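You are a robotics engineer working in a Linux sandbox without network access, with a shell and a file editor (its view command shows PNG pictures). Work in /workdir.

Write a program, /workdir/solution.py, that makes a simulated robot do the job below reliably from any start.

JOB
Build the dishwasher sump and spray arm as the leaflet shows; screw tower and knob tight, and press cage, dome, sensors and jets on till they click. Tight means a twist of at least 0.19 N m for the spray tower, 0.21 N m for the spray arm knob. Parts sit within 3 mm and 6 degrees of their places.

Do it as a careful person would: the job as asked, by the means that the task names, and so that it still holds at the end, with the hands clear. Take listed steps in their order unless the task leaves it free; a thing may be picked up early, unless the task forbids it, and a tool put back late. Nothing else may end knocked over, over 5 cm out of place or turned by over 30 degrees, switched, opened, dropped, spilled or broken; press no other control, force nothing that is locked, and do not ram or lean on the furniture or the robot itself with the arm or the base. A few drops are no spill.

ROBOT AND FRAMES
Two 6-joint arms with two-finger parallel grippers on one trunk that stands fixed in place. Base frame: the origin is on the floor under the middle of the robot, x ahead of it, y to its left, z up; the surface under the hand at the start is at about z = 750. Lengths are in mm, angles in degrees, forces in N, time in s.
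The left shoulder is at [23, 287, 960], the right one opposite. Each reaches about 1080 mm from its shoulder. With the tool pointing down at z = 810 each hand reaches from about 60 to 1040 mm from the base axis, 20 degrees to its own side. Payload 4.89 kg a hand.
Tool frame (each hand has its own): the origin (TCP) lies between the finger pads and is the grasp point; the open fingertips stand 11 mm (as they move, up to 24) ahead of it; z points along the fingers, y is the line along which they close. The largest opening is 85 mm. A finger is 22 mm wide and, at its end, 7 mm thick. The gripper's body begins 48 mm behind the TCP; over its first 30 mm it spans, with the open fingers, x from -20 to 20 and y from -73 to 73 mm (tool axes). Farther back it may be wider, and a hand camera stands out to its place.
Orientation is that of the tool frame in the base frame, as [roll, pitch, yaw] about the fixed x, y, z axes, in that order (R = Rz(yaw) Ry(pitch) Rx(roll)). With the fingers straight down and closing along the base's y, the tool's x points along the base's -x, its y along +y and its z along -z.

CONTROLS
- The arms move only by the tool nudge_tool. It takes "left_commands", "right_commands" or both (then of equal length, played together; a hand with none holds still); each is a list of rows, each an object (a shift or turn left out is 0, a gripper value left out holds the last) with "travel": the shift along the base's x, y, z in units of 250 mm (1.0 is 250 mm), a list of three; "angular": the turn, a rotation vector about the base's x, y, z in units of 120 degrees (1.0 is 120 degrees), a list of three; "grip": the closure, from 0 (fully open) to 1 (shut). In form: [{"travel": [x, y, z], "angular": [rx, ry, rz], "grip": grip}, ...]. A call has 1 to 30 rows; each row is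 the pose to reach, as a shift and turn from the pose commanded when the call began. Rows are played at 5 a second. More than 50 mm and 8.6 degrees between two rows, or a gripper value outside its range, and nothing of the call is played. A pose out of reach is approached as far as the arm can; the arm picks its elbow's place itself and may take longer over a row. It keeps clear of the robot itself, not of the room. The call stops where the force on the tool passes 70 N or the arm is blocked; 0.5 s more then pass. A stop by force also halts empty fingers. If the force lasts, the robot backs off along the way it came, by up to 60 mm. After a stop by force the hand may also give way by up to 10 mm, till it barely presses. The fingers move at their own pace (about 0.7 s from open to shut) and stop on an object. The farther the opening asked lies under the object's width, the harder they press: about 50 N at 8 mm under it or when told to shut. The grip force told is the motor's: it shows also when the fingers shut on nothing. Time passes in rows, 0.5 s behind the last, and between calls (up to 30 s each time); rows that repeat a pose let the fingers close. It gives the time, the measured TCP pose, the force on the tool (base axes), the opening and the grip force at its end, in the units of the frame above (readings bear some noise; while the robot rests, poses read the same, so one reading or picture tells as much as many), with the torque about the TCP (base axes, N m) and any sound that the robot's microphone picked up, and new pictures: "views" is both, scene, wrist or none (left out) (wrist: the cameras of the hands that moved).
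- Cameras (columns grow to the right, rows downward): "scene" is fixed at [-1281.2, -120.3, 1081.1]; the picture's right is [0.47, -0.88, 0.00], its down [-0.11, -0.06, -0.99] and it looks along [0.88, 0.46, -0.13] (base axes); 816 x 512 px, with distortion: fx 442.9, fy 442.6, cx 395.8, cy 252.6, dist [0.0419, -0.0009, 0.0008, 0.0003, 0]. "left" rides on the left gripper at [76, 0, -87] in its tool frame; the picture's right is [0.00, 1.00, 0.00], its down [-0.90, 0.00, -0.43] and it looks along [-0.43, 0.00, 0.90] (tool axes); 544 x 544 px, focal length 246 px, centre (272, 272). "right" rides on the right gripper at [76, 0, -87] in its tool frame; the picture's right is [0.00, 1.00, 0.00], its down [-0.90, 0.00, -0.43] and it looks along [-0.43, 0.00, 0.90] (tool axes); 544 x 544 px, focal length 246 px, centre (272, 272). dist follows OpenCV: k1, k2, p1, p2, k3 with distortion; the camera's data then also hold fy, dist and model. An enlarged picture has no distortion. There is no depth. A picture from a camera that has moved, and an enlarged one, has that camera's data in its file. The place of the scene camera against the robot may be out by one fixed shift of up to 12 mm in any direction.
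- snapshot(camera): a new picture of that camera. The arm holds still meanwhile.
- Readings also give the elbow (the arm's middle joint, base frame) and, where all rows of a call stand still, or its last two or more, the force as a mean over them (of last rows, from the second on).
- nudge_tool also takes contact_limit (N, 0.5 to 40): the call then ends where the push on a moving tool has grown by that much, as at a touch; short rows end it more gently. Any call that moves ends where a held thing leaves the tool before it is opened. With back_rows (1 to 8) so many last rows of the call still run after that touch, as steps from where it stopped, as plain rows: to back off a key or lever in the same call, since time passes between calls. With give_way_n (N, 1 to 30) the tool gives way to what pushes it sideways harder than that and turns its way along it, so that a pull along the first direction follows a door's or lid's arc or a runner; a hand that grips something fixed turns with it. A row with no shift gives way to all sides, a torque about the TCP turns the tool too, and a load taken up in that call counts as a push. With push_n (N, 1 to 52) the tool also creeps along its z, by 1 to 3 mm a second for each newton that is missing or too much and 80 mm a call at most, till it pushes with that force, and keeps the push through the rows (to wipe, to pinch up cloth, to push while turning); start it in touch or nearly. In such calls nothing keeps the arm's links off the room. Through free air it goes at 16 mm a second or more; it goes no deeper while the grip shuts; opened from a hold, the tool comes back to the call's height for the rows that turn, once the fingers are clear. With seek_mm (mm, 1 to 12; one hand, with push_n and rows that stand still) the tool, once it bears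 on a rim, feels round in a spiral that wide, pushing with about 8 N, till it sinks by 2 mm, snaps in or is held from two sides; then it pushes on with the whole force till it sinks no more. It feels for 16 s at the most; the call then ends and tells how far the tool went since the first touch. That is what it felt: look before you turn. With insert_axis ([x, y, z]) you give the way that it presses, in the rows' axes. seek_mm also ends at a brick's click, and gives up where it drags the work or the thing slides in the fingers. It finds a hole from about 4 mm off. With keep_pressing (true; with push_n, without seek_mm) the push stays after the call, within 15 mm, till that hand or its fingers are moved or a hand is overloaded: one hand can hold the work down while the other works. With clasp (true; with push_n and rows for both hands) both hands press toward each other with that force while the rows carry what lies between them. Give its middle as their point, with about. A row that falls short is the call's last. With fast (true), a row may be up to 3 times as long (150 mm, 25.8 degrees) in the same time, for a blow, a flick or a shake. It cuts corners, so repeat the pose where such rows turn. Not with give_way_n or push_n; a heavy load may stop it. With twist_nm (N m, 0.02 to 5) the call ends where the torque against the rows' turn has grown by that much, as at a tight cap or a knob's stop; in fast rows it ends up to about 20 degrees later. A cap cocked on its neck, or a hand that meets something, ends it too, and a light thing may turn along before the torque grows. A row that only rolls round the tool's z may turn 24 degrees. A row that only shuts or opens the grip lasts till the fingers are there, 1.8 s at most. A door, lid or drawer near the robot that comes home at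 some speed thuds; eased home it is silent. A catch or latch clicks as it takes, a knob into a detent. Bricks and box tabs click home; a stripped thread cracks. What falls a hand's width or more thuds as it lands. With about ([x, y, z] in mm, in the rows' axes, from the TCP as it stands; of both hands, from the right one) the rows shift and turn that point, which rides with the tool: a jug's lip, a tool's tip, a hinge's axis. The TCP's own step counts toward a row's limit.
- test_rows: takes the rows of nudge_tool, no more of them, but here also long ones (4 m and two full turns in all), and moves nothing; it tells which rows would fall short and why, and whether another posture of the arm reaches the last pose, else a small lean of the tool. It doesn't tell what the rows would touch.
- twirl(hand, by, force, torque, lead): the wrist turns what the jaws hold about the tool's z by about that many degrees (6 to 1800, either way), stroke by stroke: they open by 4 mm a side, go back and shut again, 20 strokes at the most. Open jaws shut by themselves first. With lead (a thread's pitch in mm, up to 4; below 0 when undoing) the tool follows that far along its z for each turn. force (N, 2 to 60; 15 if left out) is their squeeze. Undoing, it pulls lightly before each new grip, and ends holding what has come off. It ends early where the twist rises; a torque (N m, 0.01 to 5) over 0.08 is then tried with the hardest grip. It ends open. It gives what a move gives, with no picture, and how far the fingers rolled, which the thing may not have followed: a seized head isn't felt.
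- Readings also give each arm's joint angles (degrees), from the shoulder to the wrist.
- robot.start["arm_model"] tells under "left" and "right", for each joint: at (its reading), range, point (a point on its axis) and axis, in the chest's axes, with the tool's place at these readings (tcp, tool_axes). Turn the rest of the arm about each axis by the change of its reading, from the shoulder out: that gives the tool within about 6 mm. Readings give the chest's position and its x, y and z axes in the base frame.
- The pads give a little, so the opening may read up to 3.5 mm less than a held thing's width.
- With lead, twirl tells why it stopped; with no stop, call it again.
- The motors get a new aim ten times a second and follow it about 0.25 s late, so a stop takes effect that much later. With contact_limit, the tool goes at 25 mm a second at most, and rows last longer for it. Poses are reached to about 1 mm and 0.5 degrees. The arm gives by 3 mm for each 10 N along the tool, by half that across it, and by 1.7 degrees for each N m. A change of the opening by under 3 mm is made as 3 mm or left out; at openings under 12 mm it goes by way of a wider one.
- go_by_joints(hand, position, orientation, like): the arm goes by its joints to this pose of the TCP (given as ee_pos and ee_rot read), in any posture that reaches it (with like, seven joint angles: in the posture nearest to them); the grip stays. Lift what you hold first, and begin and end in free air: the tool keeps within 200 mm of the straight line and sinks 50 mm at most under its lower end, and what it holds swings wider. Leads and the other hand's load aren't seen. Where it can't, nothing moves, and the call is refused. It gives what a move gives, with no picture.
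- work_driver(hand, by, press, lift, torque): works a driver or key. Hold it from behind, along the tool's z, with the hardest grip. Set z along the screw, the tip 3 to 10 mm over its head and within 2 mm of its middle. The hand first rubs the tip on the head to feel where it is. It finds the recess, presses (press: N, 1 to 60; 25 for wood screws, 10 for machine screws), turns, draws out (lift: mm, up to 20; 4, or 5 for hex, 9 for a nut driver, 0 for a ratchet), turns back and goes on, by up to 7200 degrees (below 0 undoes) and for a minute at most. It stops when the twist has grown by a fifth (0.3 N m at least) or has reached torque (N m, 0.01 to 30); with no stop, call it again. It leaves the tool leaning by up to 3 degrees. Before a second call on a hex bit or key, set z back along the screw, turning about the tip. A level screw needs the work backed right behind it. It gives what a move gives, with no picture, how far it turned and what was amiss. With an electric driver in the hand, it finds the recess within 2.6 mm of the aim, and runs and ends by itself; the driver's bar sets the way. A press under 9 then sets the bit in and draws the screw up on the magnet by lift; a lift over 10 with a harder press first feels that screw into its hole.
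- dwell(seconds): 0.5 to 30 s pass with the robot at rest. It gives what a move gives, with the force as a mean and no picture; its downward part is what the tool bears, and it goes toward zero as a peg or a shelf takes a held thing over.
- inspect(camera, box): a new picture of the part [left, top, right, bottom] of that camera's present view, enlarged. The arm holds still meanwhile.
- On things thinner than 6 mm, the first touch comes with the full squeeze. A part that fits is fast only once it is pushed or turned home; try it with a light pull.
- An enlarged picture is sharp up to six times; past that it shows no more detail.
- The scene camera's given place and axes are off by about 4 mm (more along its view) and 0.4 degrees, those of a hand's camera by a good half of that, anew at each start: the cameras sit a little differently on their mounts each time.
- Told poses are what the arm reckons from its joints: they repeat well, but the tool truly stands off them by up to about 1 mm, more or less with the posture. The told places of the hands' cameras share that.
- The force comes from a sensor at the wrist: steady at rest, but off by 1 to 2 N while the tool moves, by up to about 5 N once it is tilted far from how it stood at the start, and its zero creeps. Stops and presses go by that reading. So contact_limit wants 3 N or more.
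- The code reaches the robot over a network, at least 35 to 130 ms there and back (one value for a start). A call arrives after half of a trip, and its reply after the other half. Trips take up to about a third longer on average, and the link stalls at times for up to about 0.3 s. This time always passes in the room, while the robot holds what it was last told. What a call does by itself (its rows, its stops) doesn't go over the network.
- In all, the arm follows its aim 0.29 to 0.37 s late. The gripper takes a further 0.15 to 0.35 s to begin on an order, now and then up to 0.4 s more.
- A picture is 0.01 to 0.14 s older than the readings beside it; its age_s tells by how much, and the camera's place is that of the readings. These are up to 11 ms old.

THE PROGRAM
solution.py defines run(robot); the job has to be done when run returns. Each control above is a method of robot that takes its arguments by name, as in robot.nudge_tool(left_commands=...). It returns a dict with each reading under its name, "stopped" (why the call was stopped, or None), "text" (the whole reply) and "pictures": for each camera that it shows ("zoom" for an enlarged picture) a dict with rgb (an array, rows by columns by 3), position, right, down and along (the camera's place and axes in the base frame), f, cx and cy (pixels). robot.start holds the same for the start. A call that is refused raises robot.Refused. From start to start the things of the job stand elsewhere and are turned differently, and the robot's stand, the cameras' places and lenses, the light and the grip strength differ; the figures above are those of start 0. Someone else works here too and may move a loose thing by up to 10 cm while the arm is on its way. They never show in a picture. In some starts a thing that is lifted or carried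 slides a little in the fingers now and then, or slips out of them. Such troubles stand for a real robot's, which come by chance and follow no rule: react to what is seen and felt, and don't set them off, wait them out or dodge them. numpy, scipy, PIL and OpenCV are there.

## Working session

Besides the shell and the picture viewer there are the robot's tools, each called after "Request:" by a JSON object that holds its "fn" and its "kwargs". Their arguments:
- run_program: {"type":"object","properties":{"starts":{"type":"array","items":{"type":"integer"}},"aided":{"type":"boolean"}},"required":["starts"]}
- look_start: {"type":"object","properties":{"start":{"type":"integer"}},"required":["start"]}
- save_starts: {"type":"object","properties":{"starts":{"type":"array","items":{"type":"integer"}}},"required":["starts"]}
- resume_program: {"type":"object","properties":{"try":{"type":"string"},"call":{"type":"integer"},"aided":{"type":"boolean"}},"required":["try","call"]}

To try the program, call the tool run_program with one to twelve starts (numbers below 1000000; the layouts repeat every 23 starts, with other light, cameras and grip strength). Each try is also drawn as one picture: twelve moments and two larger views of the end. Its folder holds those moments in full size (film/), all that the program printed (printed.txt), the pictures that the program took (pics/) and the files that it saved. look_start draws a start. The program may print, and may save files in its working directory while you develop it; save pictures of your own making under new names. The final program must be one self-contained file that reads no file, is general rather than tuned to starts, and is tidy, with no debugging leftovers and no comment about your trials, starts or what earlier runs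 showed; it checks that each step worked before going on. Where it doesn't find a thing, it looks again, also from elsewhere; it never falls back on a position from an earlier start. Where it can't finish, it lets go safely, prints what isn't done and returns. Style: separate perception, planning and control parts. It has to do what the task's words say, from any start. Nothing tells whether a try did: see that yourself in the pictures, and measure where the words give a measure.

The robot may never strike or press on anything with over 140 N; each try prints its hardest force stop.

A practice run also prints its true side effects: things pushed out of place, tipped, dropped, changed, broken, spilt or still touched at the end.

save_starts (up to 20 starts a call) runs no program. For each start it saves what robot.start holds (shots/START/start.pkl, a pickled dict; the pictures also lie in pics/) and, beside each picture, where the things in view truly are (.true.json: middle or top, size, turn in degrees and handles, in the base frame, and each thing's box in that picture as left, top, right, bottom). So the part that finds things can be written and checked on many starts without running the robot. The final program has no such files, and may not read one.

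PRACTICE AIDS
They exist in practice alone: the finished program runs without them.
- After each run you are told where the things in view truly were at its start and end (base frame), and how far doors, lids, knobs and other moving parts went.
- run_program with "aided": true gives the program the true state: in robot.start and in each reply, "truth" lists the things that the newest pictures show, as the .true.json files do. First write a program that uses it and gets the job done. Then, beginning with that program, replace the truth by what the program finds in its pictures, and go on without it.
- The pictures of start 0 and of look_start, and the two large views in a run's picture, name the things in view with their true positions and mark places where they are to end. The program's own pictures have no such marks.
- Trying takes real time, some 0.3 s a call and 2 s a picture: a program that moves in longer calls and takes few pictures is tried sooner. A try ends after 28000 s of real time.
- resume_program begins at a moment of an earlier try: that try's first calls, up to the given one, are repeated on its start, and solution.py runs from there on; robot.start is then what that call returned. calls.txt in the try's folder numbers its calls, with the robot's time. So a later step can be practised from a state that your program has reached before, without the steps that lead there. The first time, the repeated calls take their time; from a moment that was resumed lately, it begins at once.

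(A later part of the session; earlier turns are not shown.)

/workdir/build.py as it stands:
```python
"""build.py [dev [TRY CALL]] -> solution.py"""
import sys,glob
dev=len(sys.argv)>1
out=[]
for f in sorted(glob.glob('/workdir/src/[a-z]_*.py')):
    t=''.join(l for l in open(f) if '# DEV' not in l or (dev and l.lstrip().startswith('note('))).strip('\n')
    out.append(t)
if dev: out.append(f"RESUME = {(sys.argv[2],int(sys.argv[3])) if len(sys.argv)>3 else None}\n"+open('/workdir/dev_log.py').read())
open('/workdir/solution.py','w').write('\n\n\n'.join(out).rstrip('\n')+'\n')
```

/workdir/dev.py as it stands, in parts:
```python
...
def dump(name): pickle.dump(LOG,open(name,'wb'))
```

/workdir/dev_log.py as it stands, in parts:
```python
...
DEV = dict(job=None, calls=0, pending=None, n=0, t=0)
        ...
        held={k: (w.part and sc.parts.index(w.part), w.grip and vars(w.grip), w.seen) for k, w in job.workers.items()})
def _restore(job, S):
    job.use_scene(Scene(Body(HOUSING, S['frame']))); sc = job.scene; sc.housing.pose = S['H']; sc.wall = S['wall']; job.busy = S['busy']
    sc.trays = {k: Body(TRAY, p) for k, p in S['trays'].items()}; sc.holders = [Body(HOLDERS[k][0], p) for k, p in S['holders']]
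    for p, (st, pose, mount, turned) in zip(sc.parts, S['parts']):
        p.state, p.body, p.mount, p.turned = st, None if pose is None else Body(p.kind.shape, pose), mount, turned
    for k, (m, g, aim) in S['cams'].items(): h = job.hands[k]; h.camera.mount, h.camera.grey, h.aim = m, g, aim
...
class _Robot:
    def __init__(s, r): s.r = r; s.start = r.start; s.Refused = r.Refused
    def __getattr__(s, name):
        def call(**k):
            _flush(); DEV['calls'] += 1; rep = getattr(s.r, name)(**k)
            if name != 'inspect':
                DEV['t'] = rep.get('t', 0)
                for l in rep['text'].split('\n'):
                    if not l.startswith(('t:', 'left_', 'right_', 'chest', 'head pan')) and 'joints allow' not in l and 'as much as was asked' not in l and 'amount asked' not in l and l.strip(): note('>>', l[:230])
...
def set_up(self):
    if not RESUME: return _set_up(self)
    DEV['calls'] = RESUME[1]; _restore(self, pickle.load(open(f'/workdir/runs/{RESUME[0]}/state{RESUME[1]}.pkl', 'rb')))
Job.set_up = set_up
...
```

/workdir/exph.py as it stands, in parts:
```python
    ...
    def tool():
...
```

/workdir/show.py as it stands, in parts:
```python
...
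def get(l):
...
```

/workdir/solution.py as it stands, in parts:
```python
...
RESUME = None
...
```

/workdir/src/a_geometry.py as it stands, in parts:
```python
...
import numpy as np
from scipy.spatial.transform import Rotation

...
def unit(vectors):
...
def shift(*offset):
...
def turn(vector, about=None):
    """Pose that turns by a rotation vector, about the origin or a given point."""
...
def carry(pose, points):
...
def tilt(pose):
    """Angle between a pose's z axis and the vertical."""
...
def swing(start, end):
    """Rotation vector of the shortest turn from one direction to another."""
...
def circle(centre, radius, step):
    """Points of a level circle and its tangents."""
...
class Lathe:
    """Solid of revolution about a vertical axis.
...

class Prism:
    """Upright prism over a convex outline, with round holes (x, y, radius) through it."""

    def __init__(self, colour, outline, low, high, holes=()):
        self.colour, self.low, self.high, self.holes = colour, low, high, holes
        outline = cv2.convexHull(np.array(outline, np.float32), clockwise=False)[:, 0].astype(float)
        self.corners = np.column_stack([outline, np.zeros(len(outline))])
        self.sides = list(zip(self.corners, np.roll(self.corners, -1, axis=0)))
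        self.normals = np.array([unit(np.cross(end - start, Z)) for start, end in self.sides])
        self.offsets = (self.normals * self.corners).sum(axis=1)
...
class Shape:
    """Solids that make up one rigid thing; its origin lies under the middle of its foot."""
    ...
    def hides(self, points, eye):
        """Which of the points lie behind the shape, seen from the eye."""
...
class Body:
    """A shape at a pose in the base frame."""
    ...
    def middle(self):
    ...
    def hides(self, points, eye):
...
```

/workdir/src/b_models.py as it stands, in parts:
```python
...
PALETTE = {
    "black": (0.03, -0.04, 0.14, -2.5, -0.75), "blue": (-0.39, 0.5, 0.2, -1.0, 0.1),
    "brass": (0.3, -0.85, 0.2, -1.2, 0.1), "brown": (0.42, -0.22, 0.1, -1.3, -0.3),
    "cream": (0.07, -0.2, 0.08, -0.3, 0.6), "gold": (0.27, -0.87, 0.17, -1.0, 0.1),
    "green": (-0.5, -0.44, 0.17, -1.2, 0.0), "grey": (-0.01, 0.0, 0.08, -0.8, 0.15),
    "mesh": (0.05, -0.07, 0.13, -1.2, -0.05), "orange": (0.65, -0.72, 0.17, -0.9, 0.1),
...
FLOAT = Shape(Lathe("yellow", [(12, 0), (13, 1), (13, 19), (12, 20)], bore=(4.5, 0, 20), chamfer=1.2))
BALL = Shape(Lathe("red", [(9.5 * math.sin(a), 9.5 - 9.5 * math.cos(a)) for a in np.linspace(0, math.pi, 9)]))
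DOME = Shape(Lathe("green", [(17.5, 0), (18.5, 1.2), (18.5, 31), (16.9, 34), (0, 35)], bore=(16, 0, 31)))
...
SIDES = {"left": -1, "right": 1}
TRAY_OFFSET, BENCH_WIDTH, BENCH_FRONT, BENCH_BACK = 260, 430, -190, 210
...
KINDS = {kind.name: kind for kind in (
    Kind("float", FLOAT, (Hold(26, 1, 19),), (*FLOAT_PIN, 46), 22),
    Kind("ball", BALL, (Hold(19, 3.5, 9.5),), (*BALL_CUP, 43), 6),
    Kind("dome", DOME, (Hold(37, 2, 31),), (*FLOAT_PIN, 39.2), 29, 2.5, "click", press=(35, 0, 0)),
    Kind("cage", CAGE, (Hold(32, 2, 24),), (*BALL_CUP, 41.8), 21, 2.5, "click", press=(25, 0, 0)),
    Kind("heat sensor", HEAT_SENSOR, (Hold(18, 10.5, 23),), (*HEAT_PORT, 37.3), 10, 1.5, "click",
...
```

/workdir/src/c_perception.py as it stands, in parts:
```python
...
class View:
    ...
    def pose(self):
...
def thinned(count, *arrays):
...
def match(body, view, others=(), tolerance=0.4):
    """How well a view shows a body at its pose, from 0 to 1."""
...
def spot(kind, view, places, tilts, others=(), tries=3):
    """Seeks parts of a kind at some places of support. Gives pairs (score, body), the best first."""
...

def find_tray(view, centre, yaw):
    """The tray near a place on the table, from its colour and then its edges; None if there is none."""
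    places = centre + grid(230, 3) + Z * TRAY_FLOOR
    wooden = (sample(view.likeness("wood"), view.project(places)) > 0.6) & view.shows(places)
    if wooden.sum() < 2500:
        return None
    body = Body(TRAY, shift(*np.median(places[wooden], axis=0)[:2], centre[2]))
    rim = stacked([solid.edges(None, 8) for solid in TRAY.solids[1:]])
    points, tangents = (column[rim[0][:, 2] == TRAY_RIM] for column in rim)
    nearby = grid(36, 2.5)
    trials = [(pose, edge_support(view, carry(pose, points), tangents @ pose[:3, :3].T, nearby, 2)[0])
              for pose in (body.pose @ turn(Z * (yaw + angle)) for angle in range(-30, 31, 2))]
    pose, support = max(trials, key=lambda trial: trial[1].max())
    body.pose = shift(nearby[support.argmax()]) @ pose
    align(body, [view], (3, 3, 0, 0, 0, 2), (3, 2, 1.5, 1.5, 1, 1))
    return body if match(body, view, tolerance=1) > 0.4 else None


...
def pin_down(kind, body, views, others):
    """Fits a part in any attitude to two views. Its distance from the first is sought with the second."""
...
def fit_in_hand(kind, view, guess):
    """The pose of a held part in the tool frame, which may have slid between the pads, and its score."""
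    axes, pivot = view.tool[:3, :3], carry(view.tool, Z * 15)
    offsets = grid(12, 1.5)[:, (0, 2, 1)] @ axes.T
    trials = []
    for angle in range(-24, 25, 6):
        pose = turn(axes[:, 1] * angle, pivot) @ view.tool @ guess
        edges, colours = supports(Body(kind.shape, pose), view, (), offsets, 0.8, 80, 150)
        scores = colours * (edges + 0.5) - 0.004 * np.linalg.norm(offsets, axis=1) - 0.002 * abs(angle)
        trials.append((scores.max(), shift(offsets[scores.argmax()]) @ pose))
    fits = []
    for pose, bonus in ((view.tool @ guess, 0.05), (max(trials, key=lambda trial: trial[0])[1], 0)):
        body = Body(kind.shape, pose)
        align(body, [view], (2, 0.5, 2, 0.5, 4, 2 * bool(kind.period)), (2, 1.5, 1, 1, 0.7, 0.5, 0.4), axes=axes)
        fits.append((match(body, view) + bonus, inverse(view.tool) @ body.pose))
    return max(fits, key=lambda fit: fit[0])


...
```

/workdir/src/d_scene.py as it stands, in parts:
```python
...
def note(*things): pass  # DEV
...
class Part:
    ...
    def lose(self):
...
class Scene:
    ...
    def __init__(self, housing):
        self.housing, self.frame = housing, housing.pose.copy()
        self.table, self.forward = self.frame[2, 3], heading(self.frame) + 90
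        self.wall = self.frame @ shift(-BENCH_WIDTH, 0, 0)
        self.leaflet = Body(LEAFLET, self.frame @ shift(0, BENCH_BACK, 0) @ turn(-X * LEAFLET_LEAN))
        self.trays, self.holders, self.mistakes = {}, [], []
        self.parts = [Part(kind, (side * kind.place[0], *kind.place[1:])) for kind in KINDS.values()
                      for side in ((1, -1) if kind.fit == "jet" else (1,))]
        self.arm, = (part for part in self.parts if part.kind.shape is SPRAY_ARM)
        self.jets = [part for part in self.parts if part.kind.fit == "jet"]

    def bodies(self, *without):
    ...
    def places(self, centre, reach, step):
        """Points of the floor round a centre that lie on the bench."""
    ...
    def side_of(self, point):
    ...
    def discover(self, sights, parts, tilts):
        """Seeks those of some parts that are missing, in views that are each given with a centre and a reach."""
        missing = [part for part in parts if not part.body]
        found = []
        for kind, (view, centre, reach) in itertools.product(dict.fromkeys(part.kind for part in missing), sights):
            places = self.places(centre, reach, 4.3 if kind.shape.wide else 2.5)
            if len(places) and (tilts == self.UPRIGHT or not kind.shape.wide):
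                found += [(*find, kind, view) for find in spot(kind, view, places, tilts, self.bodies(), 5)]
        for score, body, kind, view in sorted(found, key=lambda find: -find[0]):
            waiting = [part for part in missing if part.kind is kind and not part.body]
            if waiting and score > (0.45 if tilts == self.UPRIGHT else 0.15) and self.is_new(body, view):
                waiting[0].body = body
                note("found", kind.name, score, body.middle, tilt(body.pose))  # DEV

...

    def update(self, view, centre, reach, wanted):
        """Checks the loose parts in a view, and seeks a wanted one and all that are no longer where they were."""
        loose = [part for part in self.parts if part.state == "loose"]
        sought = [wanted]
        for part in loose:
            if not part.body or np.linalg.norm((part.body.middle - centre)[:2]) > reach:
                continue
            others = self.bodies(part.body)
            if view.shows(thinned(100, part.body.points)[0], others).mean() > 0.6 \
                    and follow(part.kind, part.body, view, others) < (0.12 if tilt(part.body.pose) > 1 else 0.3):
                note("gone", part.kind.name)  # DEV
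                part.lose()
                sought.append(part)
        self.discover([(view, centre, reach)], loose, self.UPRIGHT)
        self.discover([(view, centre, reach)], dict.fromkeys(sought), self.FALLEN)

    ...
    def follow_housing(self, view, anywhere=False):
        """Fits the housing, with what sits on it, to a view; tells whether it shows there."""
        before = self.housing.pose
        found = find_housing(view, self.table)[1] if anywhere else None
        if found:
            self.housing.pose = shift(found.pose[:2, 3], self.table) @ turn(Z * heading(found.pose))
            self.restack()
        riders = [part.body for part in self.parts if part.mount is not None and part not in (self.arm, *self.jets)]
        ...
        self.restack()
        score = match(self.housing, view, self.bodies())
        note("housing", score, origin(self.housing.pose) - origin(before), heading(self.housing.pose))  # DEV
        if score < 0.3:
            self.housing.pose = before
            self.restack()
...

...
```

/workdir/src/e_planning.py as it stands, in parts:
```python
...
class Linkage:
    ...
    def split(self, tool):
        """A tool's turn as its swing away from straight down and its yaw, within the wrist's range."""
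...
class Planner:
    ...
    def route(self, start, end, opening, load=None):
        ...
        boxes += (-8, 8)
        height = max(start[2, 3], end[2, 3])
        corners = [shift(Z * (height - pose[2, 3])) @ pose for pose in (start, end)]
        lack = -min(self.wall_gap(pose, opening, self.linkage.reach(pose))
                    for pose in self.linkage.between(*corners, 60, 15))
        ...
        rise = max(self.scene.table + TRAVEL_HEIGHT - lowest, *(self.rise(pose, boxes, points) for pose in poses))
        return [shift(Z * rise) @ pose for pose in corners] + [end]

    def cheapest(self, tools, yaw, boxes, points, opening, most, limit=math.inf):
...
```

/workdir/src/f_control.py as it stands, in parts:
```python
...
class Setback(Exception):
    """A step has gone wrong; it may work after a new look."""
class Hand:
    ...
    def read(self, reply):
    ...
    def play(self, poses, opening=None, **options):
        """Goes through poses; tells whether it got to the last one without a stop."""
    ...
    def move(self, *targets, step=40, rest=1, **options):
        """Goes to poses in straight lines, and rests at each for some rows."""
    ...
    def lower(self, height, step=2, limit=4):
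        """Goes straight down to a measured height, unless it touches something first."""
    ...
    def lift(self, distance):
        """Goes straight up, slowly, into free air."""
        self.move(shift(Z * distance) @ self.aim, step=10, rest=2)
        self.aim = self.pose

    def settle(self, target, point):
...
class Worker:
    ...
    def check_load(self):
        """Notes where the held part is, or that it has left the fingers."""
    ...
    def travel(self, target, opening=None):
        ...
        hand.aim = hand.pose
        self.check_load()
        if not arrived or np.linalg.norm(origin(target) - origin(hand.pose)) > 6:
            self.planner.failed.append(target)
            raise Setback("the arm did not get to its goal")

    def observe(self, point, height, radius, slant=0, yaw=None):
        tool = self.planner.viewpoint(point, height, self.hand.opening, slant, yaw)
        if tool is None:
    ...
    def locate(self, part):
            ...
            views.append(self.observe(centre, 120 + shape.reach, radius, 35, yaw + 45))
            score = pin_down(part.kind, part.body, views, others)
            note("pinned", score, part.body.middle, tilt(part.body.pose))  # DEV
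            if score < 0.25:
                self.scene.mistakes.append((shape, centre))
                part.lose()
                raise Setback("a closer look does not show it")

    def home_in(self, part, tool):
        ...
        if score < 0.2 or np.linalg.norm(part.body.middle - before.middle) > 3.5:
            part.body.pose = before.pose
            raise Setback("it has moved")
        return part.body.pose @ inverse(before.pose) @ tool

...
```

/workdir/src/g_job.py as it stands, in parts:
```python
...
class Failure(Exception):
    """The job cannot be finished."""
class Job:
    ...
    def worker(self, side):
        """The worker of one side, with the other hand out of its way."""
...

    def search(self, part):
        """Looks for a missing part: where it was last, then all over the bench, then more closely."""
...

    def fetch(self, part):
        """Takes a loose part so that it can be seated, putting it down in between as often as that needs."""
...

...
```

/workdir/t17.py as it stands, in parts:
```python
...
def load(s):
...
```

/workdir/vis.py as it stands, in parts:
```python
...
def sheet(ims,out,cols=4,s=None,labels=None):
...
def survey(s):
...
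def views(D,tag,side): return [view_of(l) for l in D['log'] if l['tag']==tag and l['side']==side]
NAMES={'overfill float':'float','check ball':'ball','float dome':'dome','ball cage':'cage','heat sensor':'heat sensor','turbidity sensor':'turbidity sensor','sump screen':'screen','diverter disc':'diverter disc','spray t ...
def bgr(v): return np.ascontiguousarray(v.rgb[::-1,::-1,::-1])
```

View /workdir/tmp/o.png

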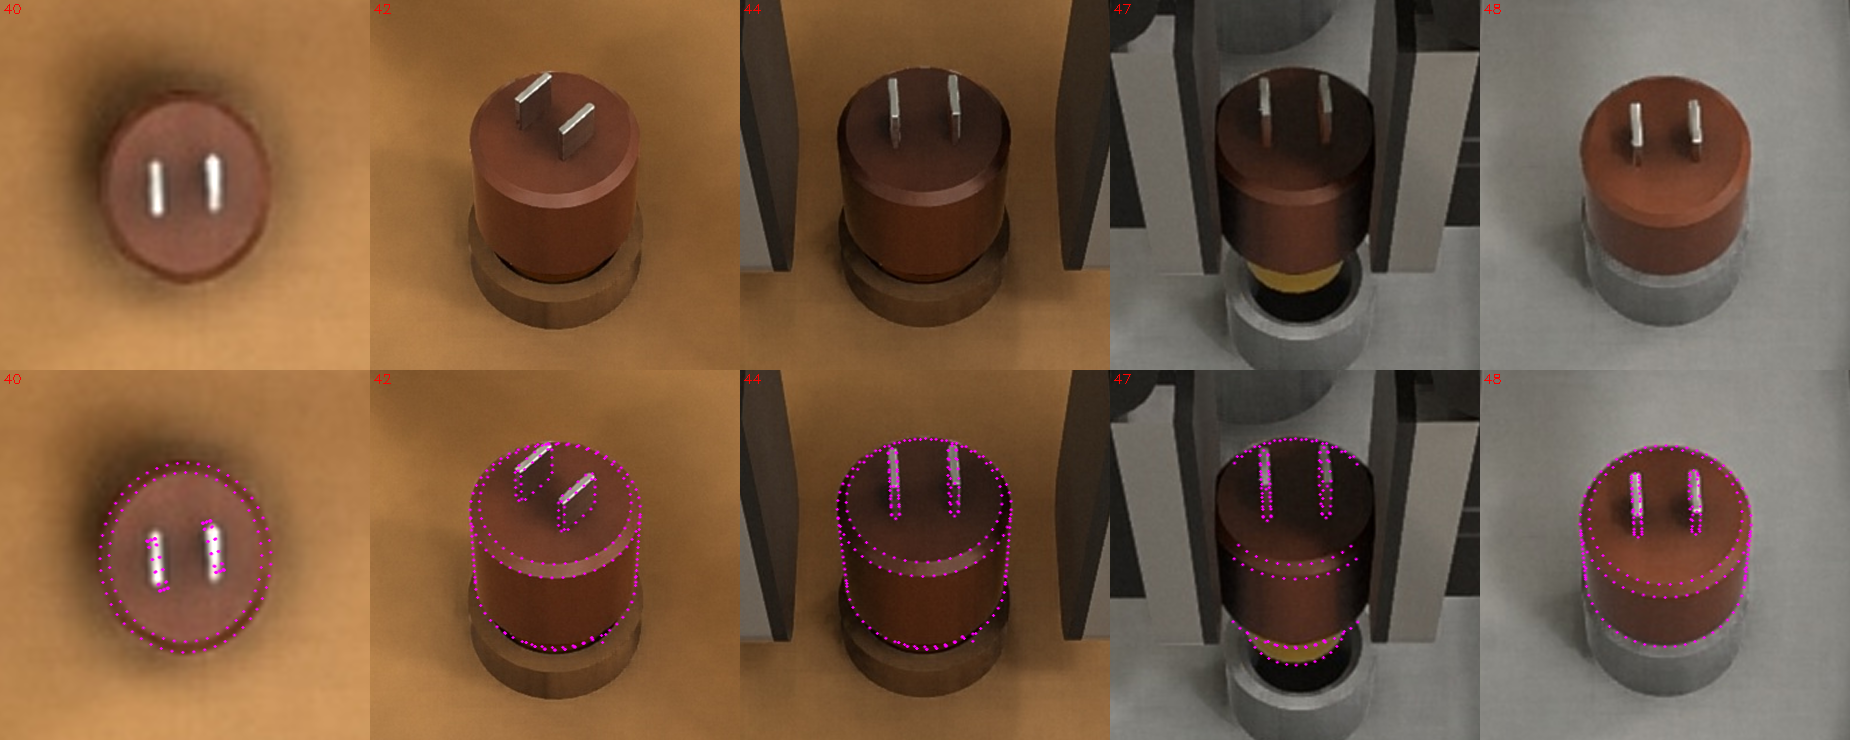

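```bash
cd /workdir && export OMP_NUM_THREADS=1 OPENBLAS_NUM_THREADS=1 && python3 - <<'EOF'
p='src/a_geometry.py'; s=open(p).read()
s=s.replace('''class Prism:
''','''class Sphere(Lathe):
    """Ball that rests on the origin; its only edge is its outline."""

    def __init__(self, colour, radius):
        angles = np.linspace(0, math.pi, 9)
        super().__init__(colour, radius * np.column_stack([np.sin(angles), 1 - np.cos(angles)]))

    def edges(self, eye, step):
        radius, facing = self.radii.max(), turn(swing(Z, unit(eye - self.centre)))
        sine = radius / np.linalg.norm(eye - self.centre)
        points, tangents = circle(Z * radius * sine, radius * math.sqrt(1 - sine ** 2), step)
        return self.centre + carry(facing, points), carry(facing, tangents)


class Prism:
''')
open(p,'w').write(s)
p='src/b_models.py'; s=open(p).read()
s=s.replace('''BALL = Shape(Lathe("red", [(9.5 * math.sin(a), 9.5 - 9.5 * math.cos(a)) for a in np.linspace(0, math.pi, 9)]))''','''BALL = Shape(Sphere("red", 9.5), step=1.5)''')
open(p,'w').write(s)
EOF
python3 t20.py | grep ball
cat > t22.py <<'EOF'
from vis import *
from d_scene import *
import sys,b_models
from t17 import load
def job(s):
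    D=survey(s); sc,_=load(s); out=f'{s}'
    for p in sc.parts: p.body=None
    for name in names:
        tr=[np.array(t['centre']) for t in D['truth'] if NAMES.get(t['name'])==name]
        side=sc.side_of(tr[0]) if tr else 'right'
        v=views(D,'tray',side)[0]; pl=sc.places(carry(sc.frame,(SIDES[side]*260,0,0)),260,2.5)
        for var in variants:
            if var: PALETTE['brown']=var; v.maps.pop('brown',None)
            F=[f for t in ((0,),(90,110,180))[:1+(name=='heat sensor')] for f in spot(KINDS[name],v,pl,t,sc.bodies(),5)]
            e=[np.linalg.norm((b.middle-tr[0])[:2]) if tr else 99 for _,b in F]
            good=max([(f[0],tilt(f[1].pose)) for f,d in zip(F,e) if d<4],default=(0,0)); bad=max([f[0] for f,d in zip(F,e) if d>=15],default=0)
            out+=f' | {good[0]:.2f} {good[1]:3.0f} / {bad:.2f}'
    return out
if sys.argv[1]=='h':
    names=['heat sensor']; variants=[(0.42,-0.22,0.1,-1.3,-0.3),(0.5,-0.28,0.13,-1.5,-0.3),(0.55,-0.3,0.16,-1.6,-0.3)]
else: names=['fine filter','cage','knob','ball']; variants=[None]
from multiprocessing import Pool
cv2.setNumThreads(0); print('\n'.join(Pool(2).map(job,range(92,115),1)))
EOF
time python3 t22.py h; time python3 t22.py o
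```

```text
ball 22 0.89 0.91 0.86 [-0.02 -0.03  0.11] [-0.  0. -0.]
ball 24 0.89 0.88 0.83 [ 0.06 -0.06  0.02] [-0. -0. -0.]
92 | 0.00   0 / 0.09 | 0.00   0 / 0.13 | 0.00   0 / 0.15
93 | 0.00   0 / 0.02 | 0.00   0 / 0.10 | 0.00   0 / 0.13
94 | 0.50   0 / 0.04 | 0.45   0 / 0.04 | 0.49   0 / 0.05
95 | 0.20 105 / 0.11 | 0.20 105 / 0.13 | 0.20 105 / 0.15
96 | 0.00   0 / 0.05 | 0.00   0 / 0.09 | 0.00   0 / 0.12
97 | 0.39  90 / 0.05 | 0.33  97 / 0.08 | 0.33  97 / 0.12
98 | 0.34  92 / 0.03 | 0.36  92 / 0.09 | 0.36  92 / 0.11
99 | 0.22  92 / 0.08 | 0.18  92 / 0.12 | 0.21  92 / 0.13
100 | 0.23 106 / 0.05 | 0.14  91 / 0.10 | 0.23 112 / 0.12
101 | 0.50   0 / 0.03 | 0.48   0 / 0.03 | 0.48   0 / 0.11
102 | 0.00   0 / 0.09 | 0.00   0 / 0.17 | 0.00   0 / 0.20
103 | 0.32  89 / 0.06 | 0.24  89 / 0.11 | 0.36  89 / 0.13
104 | 0.16  94 / 0.09 | 0.21  99 / 0.12 | 0.16  94 / 0.13
105 | 0.32  91 / 0.05 | 0.35  91 / 0.12 | 0.35  91 / 0.16
106 | 0.31 114 / 0.05 | 0.26  92 / 0.10 | 0.25  92 / 0.12
107 | 0.33  89 / 0.09 | 0.38  89 / 0.13 | 0.39  89 / 0.16
108 | 0.32  92 / 0.01 | 0.33  92 / 0.10 | 0.33  92 / 0.12
109 | 0.21 109 / 0.09 | 0.26 115 / 0.11 | 0.26 115 / 0.13
110 | 0.34  91 / 0.02 | 0.35  91 / 0.09 | 0.35  91 / 0.16
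111 | 0.29  91 / 0.06 | 0.31  91 / 0.10 | 0.31  91 / 0.12
112 | 0.00   0 / 0.51 | 0.00   0 / 0.51 | 0.00   0 / 0.53
113 | 0.23  87 / 0.02 | 0.25  87 / 0.11 | 0.24 110 / 0.14
114 | 0.48   0 / 0.03 | 0.44   0 / 0.07 | 0.44   0 / 0.11
92 | 0.54   0 / 0.36 | 0.91   0 / 0.41 | 0.77   0 / 0.44 | 0.93   0 / 0.00
93 | 0.50   0 / 0.32 | 0.86   0 / 0.36 | 0.82   0 / 0.42 | 0.92   0 / 0.09
94 | 0.52   0 / 0.33 | 0.90   0 / 0.39 | 0.85   0 / 0.37 | 0.92   0 / 0.00
95 | 0.52   0 / 0.32 | 0.88   0 / 0.44 | 0.83   0 / 0.40 | 0.92   0 / 0.00
96 | 0.54   0 / 0.32 | 0.90   0 / 0.36 | 0.83   0 / 0.43 | 0.92   0 / 0.00
97 | 0.50   0 / 0.33 | 0.88   0 / 0.28 | 0.84   0 / 0.41 | 0.91   0 / 0.00
98 | 0.52   0 / 0.36 | 0.88   0 / 0.29 | 0.71   0 / 0.48 | 0.91   0 / 0.00
99 | 0.53   0 / 0.32 | 0.90   0 / 0.21 | 0.84   0 / 0.40 | 0.92   0 / 0.00
100 | 0.46   0 / 0.30 | 0.90   0 / 0.40 | 0.82   0 / 0.40 | 0.92   0 / 0.00
101 | 0.55   0 / 0.25 | 0.89   0 / 0.42 | 0.82   0 / 0.38 | 0.92   0 / 0.09
102 | 0.57   0 / 0.31 | 0.89   0 / 0.37 | 0.83   0 / 0.37 | 0.93   0 / 0.00
103 | 0.46   0 / 0.34 | 0.89   0 / 0.41 | 0.77   0 / 0.34 | 0.92   0 / 0.05
104 | 0.55   0 / 0.34 | 0.92   0 / 0.47 | 0.83   0 / 0.50 | 0.90   0 / -0.01
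105 | 0.52   0 / 0.35 | 0.90   0 / 0.40 | 0.84   0 / 0.36 | 0.92   0 / 0.01
106 | 0.54   0 / 0.37 | 0.92   0 / 0.43 | 0.81   0 / 0.41 | 0.92   0 / 0.00
107 | 0.44   0 / 0.38 | 0.90   0 / 0.41 | 0.83   0 / 0.39 | 0.92   0 / 0.00
108 | 0.51   0 / 0.40 | 0.92   0 / 0.40 | 0.85   0 / 0.41 | 0.93   0 / 0.01
109 | 0.52   0 / 0.41 | 0.91   0 / 0.37 | 0.84   0 / 0.45 | 0.92   0 / 0.00
110 | 0.47   0 / 0.33 | 0.90   0 / 0.38 | 0.83   0 / 0.39 | 0.93   0 / -0.00
111 | 0.59   0 / 0.43 | 0.91   0 / 0.46 | 0.85   0 / 0.47 | 0.92   0 / 0.00
112 | 0.47   0 / 0.36 | 0.91   0 / 0.44 | 0.85   0 / 0.44 | 0.93   0 / 0.00
113 | 0.52   0 / 0.43 | 0.91   0 / 0.42 | 0.86   0 / 0.46 | 0.92   0 / -0.02
114 | 0.55   0 / 0.37 | 0.92   0 / 0.40 | 0.81   0 / 0.46 | 0.92   0 / 0.00
real	3m9.902s
user	6m14.616s
sys	0m1.091s

real	0m18.236s
user	0m34.159s
sys	0m0.871s
```

```bash
cd /workdir && export OMP_NUM_THREADS=1 OPENBLAS_NUM_THREADS=1 && python3 t16.py 93 && cat > t23.py <<'EOF'
from vis import *
from d_scene import *
from t17 import load
ims=[]
for s in (92,93,96,102):
    D=survey(s); v=views(D,'tray','right')[0]; print(s,[t for t in D['truth'] if 'heat' in t['name']], [(l['tag']) for l in D['log'] if l['side']=='right'],v.focal)
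    ims.append(bgr(v))
sheet(ims,'tmp/o.png',2,700,[92,93,96,102])
EOF
python3 t23.py
```

```text
93 t4 26 5 bad [('cage', 622.1, 0), ('heat sensor', 'missing'), ('knob', 624.7, 0)] low [('spray arm', 0.56, 0), ('orange jet', 0.54, 0), ('knob', 0.54, 0), ('fine filter', 0.52, 0)]
92 [{'name': 'heat sensor', 'centre': [310.0, -189.0, 762.0], 'size': [18.0, 18.0, 24.0], 'yaw': 137.0, 'tilt': 180, 'foot_top_z': [750.0, 774.0]}] ['cal', 'cal', 'cal', 'cal', 'wide', 'arm', 'tray', 'quarter', 'quarter', 'quarter', 'quarter', 'oblique'] 380.7
93 [{'name': 'heat sensor', 'centre': [305.0, -55.0, 759.0], 'size': [18.0, 18.0, 24.0], 'yaw': 168.0, 'tilt': 90, 'foot_top_z': [746.0, 771.0]}] ['cal', 'cal', 'cal', 'cal', 'wide', 'arm', 'tray', 'quarter', 'quarter', 'quarter', 'quarter', 'oblique'] 385.1
96 [{'name': 'heat sensor', 'centre': [411.0, 40.0, 759.0], 'size': [18.0, 18.0, 24.0], 'yaw': 163.0, 'tilt': 90, 'foot_top_z': [746.0, 771.0]}] ['cal', 'cal', 'cal', 'cal', 'wide', 'arm', 'tray', 'quarter', 'quarter', 'quarter', 'quarter', 'oblique'] 385.1
102 [{'name': 'heat sensor', 'centre': [308.0, 22.0, 762.0], 'size': [18.0, 18.0, 24.0], 'yaw': 137.0, 'tilt': 180, 'foot_top_z': [750.0, 774.0]}] ['cal', 'cal', 'cal', 'cal', 'wide', 'arm', 'tray', 'quarter', 'quarter', 'quarter', 'quarter', 'oblique'] 382.9
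```

View /workdir/tmp/o.png

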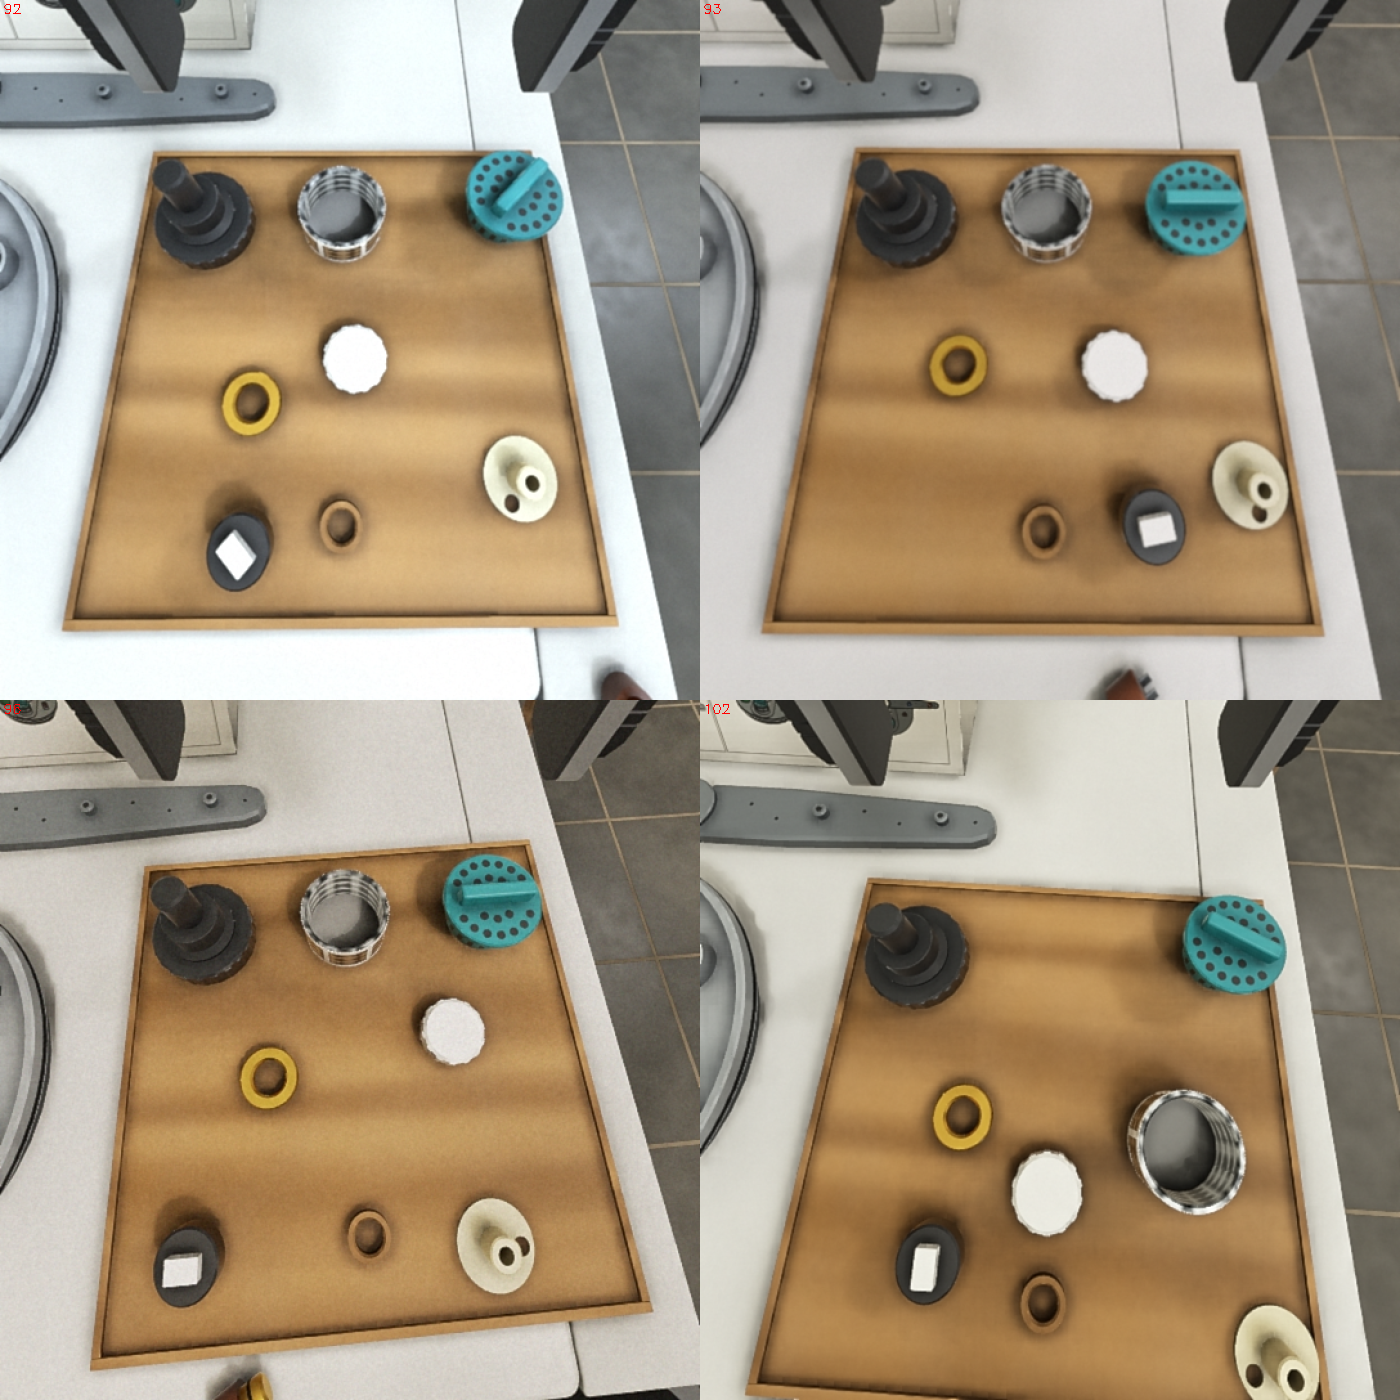

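```bash
cd /workdir && export OMP_NUM_THREADS=1 OPENBLAS_NUM_THREADS=1 && cat > t24.py <<'EOF'
from vis import *
from d_scene import *
from t17 import load
D=survey(93); sc,_=load(93)
for p in sc.parts: p.body=None
print([(t['name'],t['centre']) for t in D['truth'] if 'cage' in t['name'] or 'knob' in t['name']])
for side in SIDES:
    v=views(D,'tray',side)[0]; pl=sc.places(carry(sc.frame,(SIDES[side]*260,0,0)),290,2.5)
    for n in('cage','knob'): print(side,n,[(round(s,2),b.middle.round()) for s,b in spot(KINDS[n],v,pl,(0,),sc.bodies(),5)])
EOF
python3 t24.py
```

```text
[('ball cage', [782.0, 339.0, 770.0]), ('spray arm knob', [399.0, -153.0, 766.0])]
left cage [(0.86, array([782., 339., 770.])), (0.36, array([907.,  19., 762.])), (0.31, array([920.,  46., 762.])), (0.17, array([732.,  11., 762.])), (0.14, array([734.,  31., 762.]))]
left knob [(0.54, array([781., 341., 765.])), (0.36, array([906.,   4., 757.])), (0.32, array([868.,  79., 757.])), (0.31, array([927.,  38., 757.])), (0.27, array([684., 107., 792.]))]
right cage [(0.86, array([ 400., -152.,  770.])), (0.49, array([ 322., -159.,  770.])), (0.2, array([ 659., -225.,  762.])), (0.17, array([ 650., -233.,  762.])), (0.17, array([ 632., -224.,  762.]))]
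right knob [(0.82, array([ 400., -153.,  765.])), (0.42, array([ 318., -161.,  765.])), (0.33, array([ 589., -206.,  757.])), (0.25, array([ 659., -225.,  757.])), (0.22, array([ 647., -234.,  757.]))]
```

```bash
cd /workdir && export OMP_NUM_THREADS=1 OPENBLAS_NUM_THREADS=1 && python3 - <<'EOF'
def sub(p,a,b):
    s=open(p).read(); assert s.count(a)==1,(p,a,s.count(a)); open(p,'w').write(s.replace(a,b))
sub('src/a_geometry.py','from scipy.spatial.transform import Rotation','from scipy.optimize import linear_sum_assignment\nfrom scipy.spatial.transform import Rotation')
sub('src/b_models.py','"brown": (0.42, -0.22, 0.1, -1.3, -0.3)','"brown": (0.5, -0.27, 0.13, -1.5, -0.3)')
D='src/d_scene.py'
s=open(D).read(); a=s.index('        for score, body, kind, view in sorted(found'); b=s.index('    def update(')
s=s[:a]+'''        least = 0.42 if tilts == self.UPRIGHT else 0.16
        sites = []
        for score, body, kind, view in sorted(found, key=lambda find: -find[0]):
            if score > least and self.is_new(body, view):
                site = next((site for site in sites if overlap(body, site["first"], view)), None)
                if site is None:
                    sites.append(site := {"first": body})
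                site.setdefault(kind, (score - least, body))
        merits = np.array([[site.get(part.kind, (0,))[0] for site in sites] for part in missing], ndmin=2)
        for row, column in zip(*linear_sum_assignment(merits, maximize=True)):
            if merits[row, column] > 0:
                missing[row].body = sites[column][missing[row].kind][1]
                note("found", missing[row].kind.name, merits[row, column] + least, missing[row].body.middle, tilt(missing[row].body.pose))  # DEV

    def is_new(self, body, view):
        """Whether a body shows neither where a known part does nor where one was wrongly seen before."""
        if any(shape is body.shape and np.linalg.norm(body.middle - place) < 8 for shape, place in self.mistakes):
            return False
        return not any(overlap(body, part.body, view) for part in self.parts if part.body)

'''+s[b:]
open(D,'w').write(s)
sub(D,'''        score = match(self.housing, view, self.bodies())
''','''        scores = [match(body, view, self.bodies()) for body in (self.housing, *riders)]
        score = sum(scores) / max(1, np.count_nonzero(scores))
''')
C='src/c_perception.py'
sub(C,'''def find_tray(''','''def overlap(first, second, view):
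    """Whether one of two bodies covers much of the other in a view."""
    return any(front.hides(thinned(100, back.points)[0], view.eye).mean() > 0.4
               for front, back in ((first, second), (second, first)))


def find_tray(''')
sub(C,'axes, pivot = view.tool[:3, :3], carry(view.tool, Z * 15)','axes, pivot = view.tool[:3, :3], carry(view.tool @ guess, kind.shape.middle)')
E='src/e_planning.py'
sub(E,'''        height = max(start[2, 3], end[2, 3])
        corners = [shift(Z * (height - pose[2, 3])) @ pose for pose in (start, end)]
''','''        height = min(start[2, 3], end[2, 3])
        corners = [shift(Z * (height - pose[2, 3])) @ pose for pose in (start, end)]
''')
sub(E,'''        return [shift(Z * rise) @ pose for pose in corners] + [end]
''','''        floors = [start[2, 3], *[height] * (len(corners) - 2), end[2, 3]]
        return [shift(Z * max(rise, floor - height)) @ pose for pose, floor in zip(corners, floors)] + [end]
''')
F='src/f_control.py'
sub(F,'''        self.move(shift(Z * distance) @ self.aim, step=10, rest=2)
        self.aim = self.pose
''','''        goal = shift(Z * distance) @ self.aim
        if not self.move(goal, step=10, rest=2) and np.linalg.norm(self.force) < 25:
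            self.move(goal, step=10, rest=2)
        self.aim = self.pose
''')
sub(F,'''        self.check_load()
        if hand.pose[2, 3] > rest + 2.5:
            hand.play([hand.aim] * 2, push_n=10''','''        self.check_load()
        if hand.pose[2, 3] > rest + 2.5:
            hand.lower(rest - 1, 1, 10)
            note("pushed", hand.pose[2, 3] - tool[2, 3], rise, hand.force)  # DEV
            self.check_load()
        if hand.pose[2, 3] > rest + 2.5:
            hand.play([hand.aim] * 2, push_n=10''')
EOF
grep -n "def route" -A22 src/e_planning.py; python3 t16.py 93 95 106 107
```

```text
163:    def route(self, start, end, opening, load=None):
164-        """Corners of a way: up, across at a safe height and clear of the wall, and down. The load is a held body."""
165-        boxes = hand_boxes(opening)
166-        if load:
167-            points = carry(inverse(start), load.points)
168-            boxes = np.vstack([boxes, [np.column_stack([points.min(axis=0), points.max(axis=0)])]])
169-        boxes += (-8, 8)
170-        height = min(start[2, 3], end[2, 3])
171-        corners = [shift(Z * (height - pose[2, 3])) @ pose for pose in (start, end)]
172-        lack = -min(self.wall_gap(pose, opening, self.linkage.reach(pose))
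173-                    for pose in self.linkage.between(*corners, 60, 15))
174-        if lack > 3:
175-            corners[1:1] = [shift(self.scene.wall[:3, 0] * (lack + 5)) @ pose for pose in corners]
176-        poses = [pose for pair in zip(corners, corners[1:]) for pose in self.linkage.between(*pair, 15, 8)]
177-        points = self.scene.obstacles(load)
178-        lowest = min(carry(pose, corners_of(boxes))[..., 2].min() for pose in poses)
179-        rise = max(self.scene.table + TRAVEL_HEIGHT - lowest, *(self.rise(pose, boxes, points) for pose in poses))
180-        floors = [start[2, 3], *[height] * (len(corners) - 2), end[2, 3]]
181-        return [shift(Z * max(rise, floor - height)) @ pose for pose, floor in zip(corners, floors)] + [end]
182-
183-    def cheapest(self, tools, yaw, boxes, points, opening, most, limit=math.inf):
184-        """Of some tool poses the free one that costs least, if under a limit: its cost, the pose, and its rise."""
185-        best = (limit, None, 0)
93 t4 26 9 bad [('heat sensor', 'missing')] low [('spray arm', np.float64(0.56), 0), ('fine filter', np.float64(0.52), 0), ('orange jet', np.float64(0.54), 0)]
95 t4 26 11 bad [] low [('spray arm', np.float64(0.62), 0), ('fine filter', np.float64(0.52), 0), ('heat sensor', np.float64(0.2), 105)]
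106 t4 29 11 bad [('heat sensor', 3.3, 92)] low [('spray arm', np.float64(0.65), 0), ('fine filter', np.float64(0.54), 0), ('heat sensor', np.float64(0.25), 92)]
107 t4 26 11 bad [] low [('spray arm', np.float64(0.6), 0), ('fine filter', np.float64(0.44), 0), ('heat sensor', np.float64(0.38), 89)]
```

```bash
cd /workdir && export OMP_NUM_THREADS=1 OPENBLAS_NUM_THREADS=1 && cat > ed.py <<'EOF'
A,B,C,D,E,F,G=('/workdir/src/'+n+'.py' for n in 'a_geometry b_models c_perception d_scene e_planning f_control g_job'.split())
def sub(p,a,b):
    s=open(p).read(); assert s.count(a)==1,(p,a,s.count(a)); open(p,'w').write(s.replace(a,b))
def between(p,a,b,new):
    s=open(p).read(); i=s.index(a); j=s.index(b,i); open(p,'w').write(s[:i]+new+s[j:])
EOF
python3 - <<'EOF'
from ed import *
between(D,'    def is_new(','    def update(','''    def is_ruled_out(self, body):
        return sum(shape is body.shape and np.linalg.norm(body.middle - place) < 8 for shape, place in self.doubts) > 1

    def doubt(self, part):
        """Notes that a close look did not show a part; the second time, it is sought elsewhere."""
        self.doubts.append((part.kind.shape, part.body.middle))
        if self.is_ruled_out(part.body):
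            part.lose()

    def is_new(self, body, view):
        return not self.is_ruled_out(body) and not any(overlap(body, part.body, view) for part in self.parts if part.body)

''')
sub(D,'self.trays, self.holders, self.mistakes','self.trays, self.holders, self.doubts')
sub(F,'''            score = pin_down(part.kind, part.body, views, others)
            note("pinned", score, part.body.middle, tilt(part.body.pose))  # DEV
            if score < 0.25:
                self.scene.mistakes.append((shape, centre))
                part.lose()
                raise Setback("a closer look does not show it")
''','''            body = Body(shape, part.body.pose)
            score = pin_down(part.kind, body, views, others)
            note("pinned", score, body.middle, tilt(body.pose))  # DEV
            if score < 0.25:
                self.scene.doubt(part)
                raise Setback("a closer look does not show it")
            part.body = body
''')
sub(F,'''            part.body.pose = before.pose
            raise Setback("it has moved")''','''            part.body.pose = before.pose
            self.scene.doubt(part)
            raise Setback("it has moved")''')
between(G,'    def search(','    def fetch(','''    def sweep(self, part, places, height, reach, slant=0):
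        """Looks at places of the bench till a missing part shows; tells whether it has."""
        scene = self.scene
        for place in places:
            centre = np.array([*place[:2], scene.table])
            view = self.worker(scene.side_of(centre)).observe(centre, height, reach, slant)
            scene.update(view, centre, reach, part)
            if part.body:
                return True
        return False

    def search(self, part):
        """Looks for a missing part: where it was last, then all over the bench, then more closely and afresh."""
        scene = self.scene
        wide = carry(scene.frame, [(0, 0, 0), (TRAY_OFFSET, -40, 0), (-TRAY_OFFSET, -40, 0), (0, BENCH_BACK - 60, 0)])
        close = carry(scene.frame, list(itertools.product((330, 180, 0, -180, -330), (-110, 90), (0,))))
        if part.last_seen is not None:
            if self.sweep(part, [part.last_seen], 260, 170):
                return
            wide, close = (sorted(places, key=lambda place: np.linalg.norm(place - part.last_seen))
                           for places in (wide, close))
        if self.sweep(part, wide, 340, 220):
            return
        for other in scene.parts:
            if other.state == "loose":
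                other.lose()
        if self.sweep(part, close, 210, 130):
            return
        scene.doubts.clear()
        if not self.sweep(part, close, 210, 130, 30):
            raise Failure(f"the {part.kind.name} is nowhere to be seen")

''')
EOF
python3 build.py dev 020_start2 437 && python3 -c "import solution"
```

```text
(no output)
```

Request:
{"fn": "resume_program", "kwargs": {"try": "020_start2", "call": 437, "aided": true}}

```text
start 2: the program crashed; ended at 796 s after 0 calls; force stops 0; side effects: none; picture: runs/021_start2/film.png
truly, at the start (base frame, mm): sump housing middle [600.0, 57.0, 784.0], turned -138.0 degrees; check ball middle [902.0, 283.0, 767.0], turned 74.0 degrees; overfill float middle [716.0, 272.0, 768.0], turned -75.0 degrees; sump screen middle [840.0, 187.0, 765.0], turned -45.0 degrees; diverter disc middle [320.0, -136.0, 769.0], turned -135.0 degrees; fine filter middle [481.0, -184.0, 775.0], turned -135.0 degrees; coarse filter middle [423.0, -242.0, 782.0], turned -135.0 degrees; arm bearing ring middle [457.0, -95.0, 762.0], turned -135.0 degrees; lower spray arm middle [722.0, -77.0, 761.0], turned -134.0 degrees; ball cage middle [768.0, 312.0, 770.0], turned -135.0 degrees; float dome middle [682.0, 226.0, 775.0], turned -135.0 degrees; turbidity sensor middle [430.0, -20.0, 773.0], turned -135.0 degrees; heat sensor middle [373.0, -76.0, 770.0], turned -135.0 degrees; spray tower middle [539.0, -126.0, 797.0], turned -135.0 degrees; spray arm knob middle [372.0, -191.0, 766.0], turned -20.0 degrees; blue spray jet middle [731.0, 348.0, 757.0], turned -56.0 degrees
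truly, at the end (base frame, mm): sump housing middle [600.0, 57.0, 784.0], turned -138.0 degrees; check ball middle [677.0, 71.0, 803.0], turned 78.0 degrees; overfill float middle [637.0, 120.0, 807.0], turned -76.0 degrees; sump screen middle [587.0, 70.0, 793.0], turned -137.0 degrees; fine filter middle [562.0, 98.0, 803.0], turned -135.0 degrees; coarse filter middle [563.0, 98.0, 814.0], turned 42.0 degrees; arm bearing ring middle [457.0, -95.0, 762.0], turned -135.0 degrees; lower spray arm middle [722.0, -77.0, 761.0], turned -134.0 degrees; ball cage middle [677.0, 73.0, 806.0], turned -135.0 degrees; float dome middle [637.0, 120.0, 808.0], turned -166.0 degrees; turbidity sensor middle [576.0, -19.0, 804.0], turned -138.0 degrees; heat sensor middle [533.0, 23.0, 800.0], turned -137.0 degrees; spray tower middle [614.0, 40.0, 839.0], turned 96.0 degrees; spray arm knob middle [372.0, -191.0, 766.0], turned -20.0 degrees; blue spray jet middle [731.0, 348.0, 757.0], turned -56.0 degrees; blue spray jet middle [796.0, 273.0, 765.0], turned 1.0 degrees
calls 0 t 0 cpu 1
Traceback (most recent call last):
  File "solution.py", line 2176, in run
    try: _run(_Robot(robot))
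         ~~~~^^^^^^^^^^^^^^^
  File "solution.py", line 2104, in run
    job = Job(robot)
  File "solution.py", line 2160, in init
    def init(self, robot): DEV['job'] = self; _init(self, robot)
                                              ~~~~~^^^^^^^^^^^^^
  File "solution.py", line 1908, in __init__
    self.hands = {side: Hand(robot, side) for side in SIDES}
                        ~~~~^^^^^^^^^^^^^
  File "solution.py", line 1452, in __init__
    self.camera = Camera(robot.start["pictures"][side], self.pose)
                         ~~~~~~~~~~~~~~~~~~~~~~~^^^^^^
KeyError: 'left'
```

```bash
cd /workdir && python3 - <<'EOF'
from ed import *
sub('dev_log.py',"    def __init__(s, r): s.r = r; s.start = r.start; s.Refused = r.Refused\n","""    def __init__(s, r):
        s.r = r; s.start = r.start; s.Refused = r.Refused
        if RESUME:
            first = pickle.load(open(f'/workdir/runs/{RESUME[0]}/start.pkl', 'rb')); now = r.dwell(seconds=0.5); DEV['calls'] = RESUME[1] + 1
            s.start = {**first, **{k: v for k, v in now.items() if k.startswith(('left_', 'right_'))}}
        pickle.dump(s.start, open('start.pkl', 'wb'))
""")
sub('dev_log.py',"DEV['calls'] = RESUME[1]; _restore","_restore")
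EOF
cp shots/2/start.pkl runs/020_start2/start.pkl; python3 build.py dev 020_start2 437
```

```text
(no output)
```

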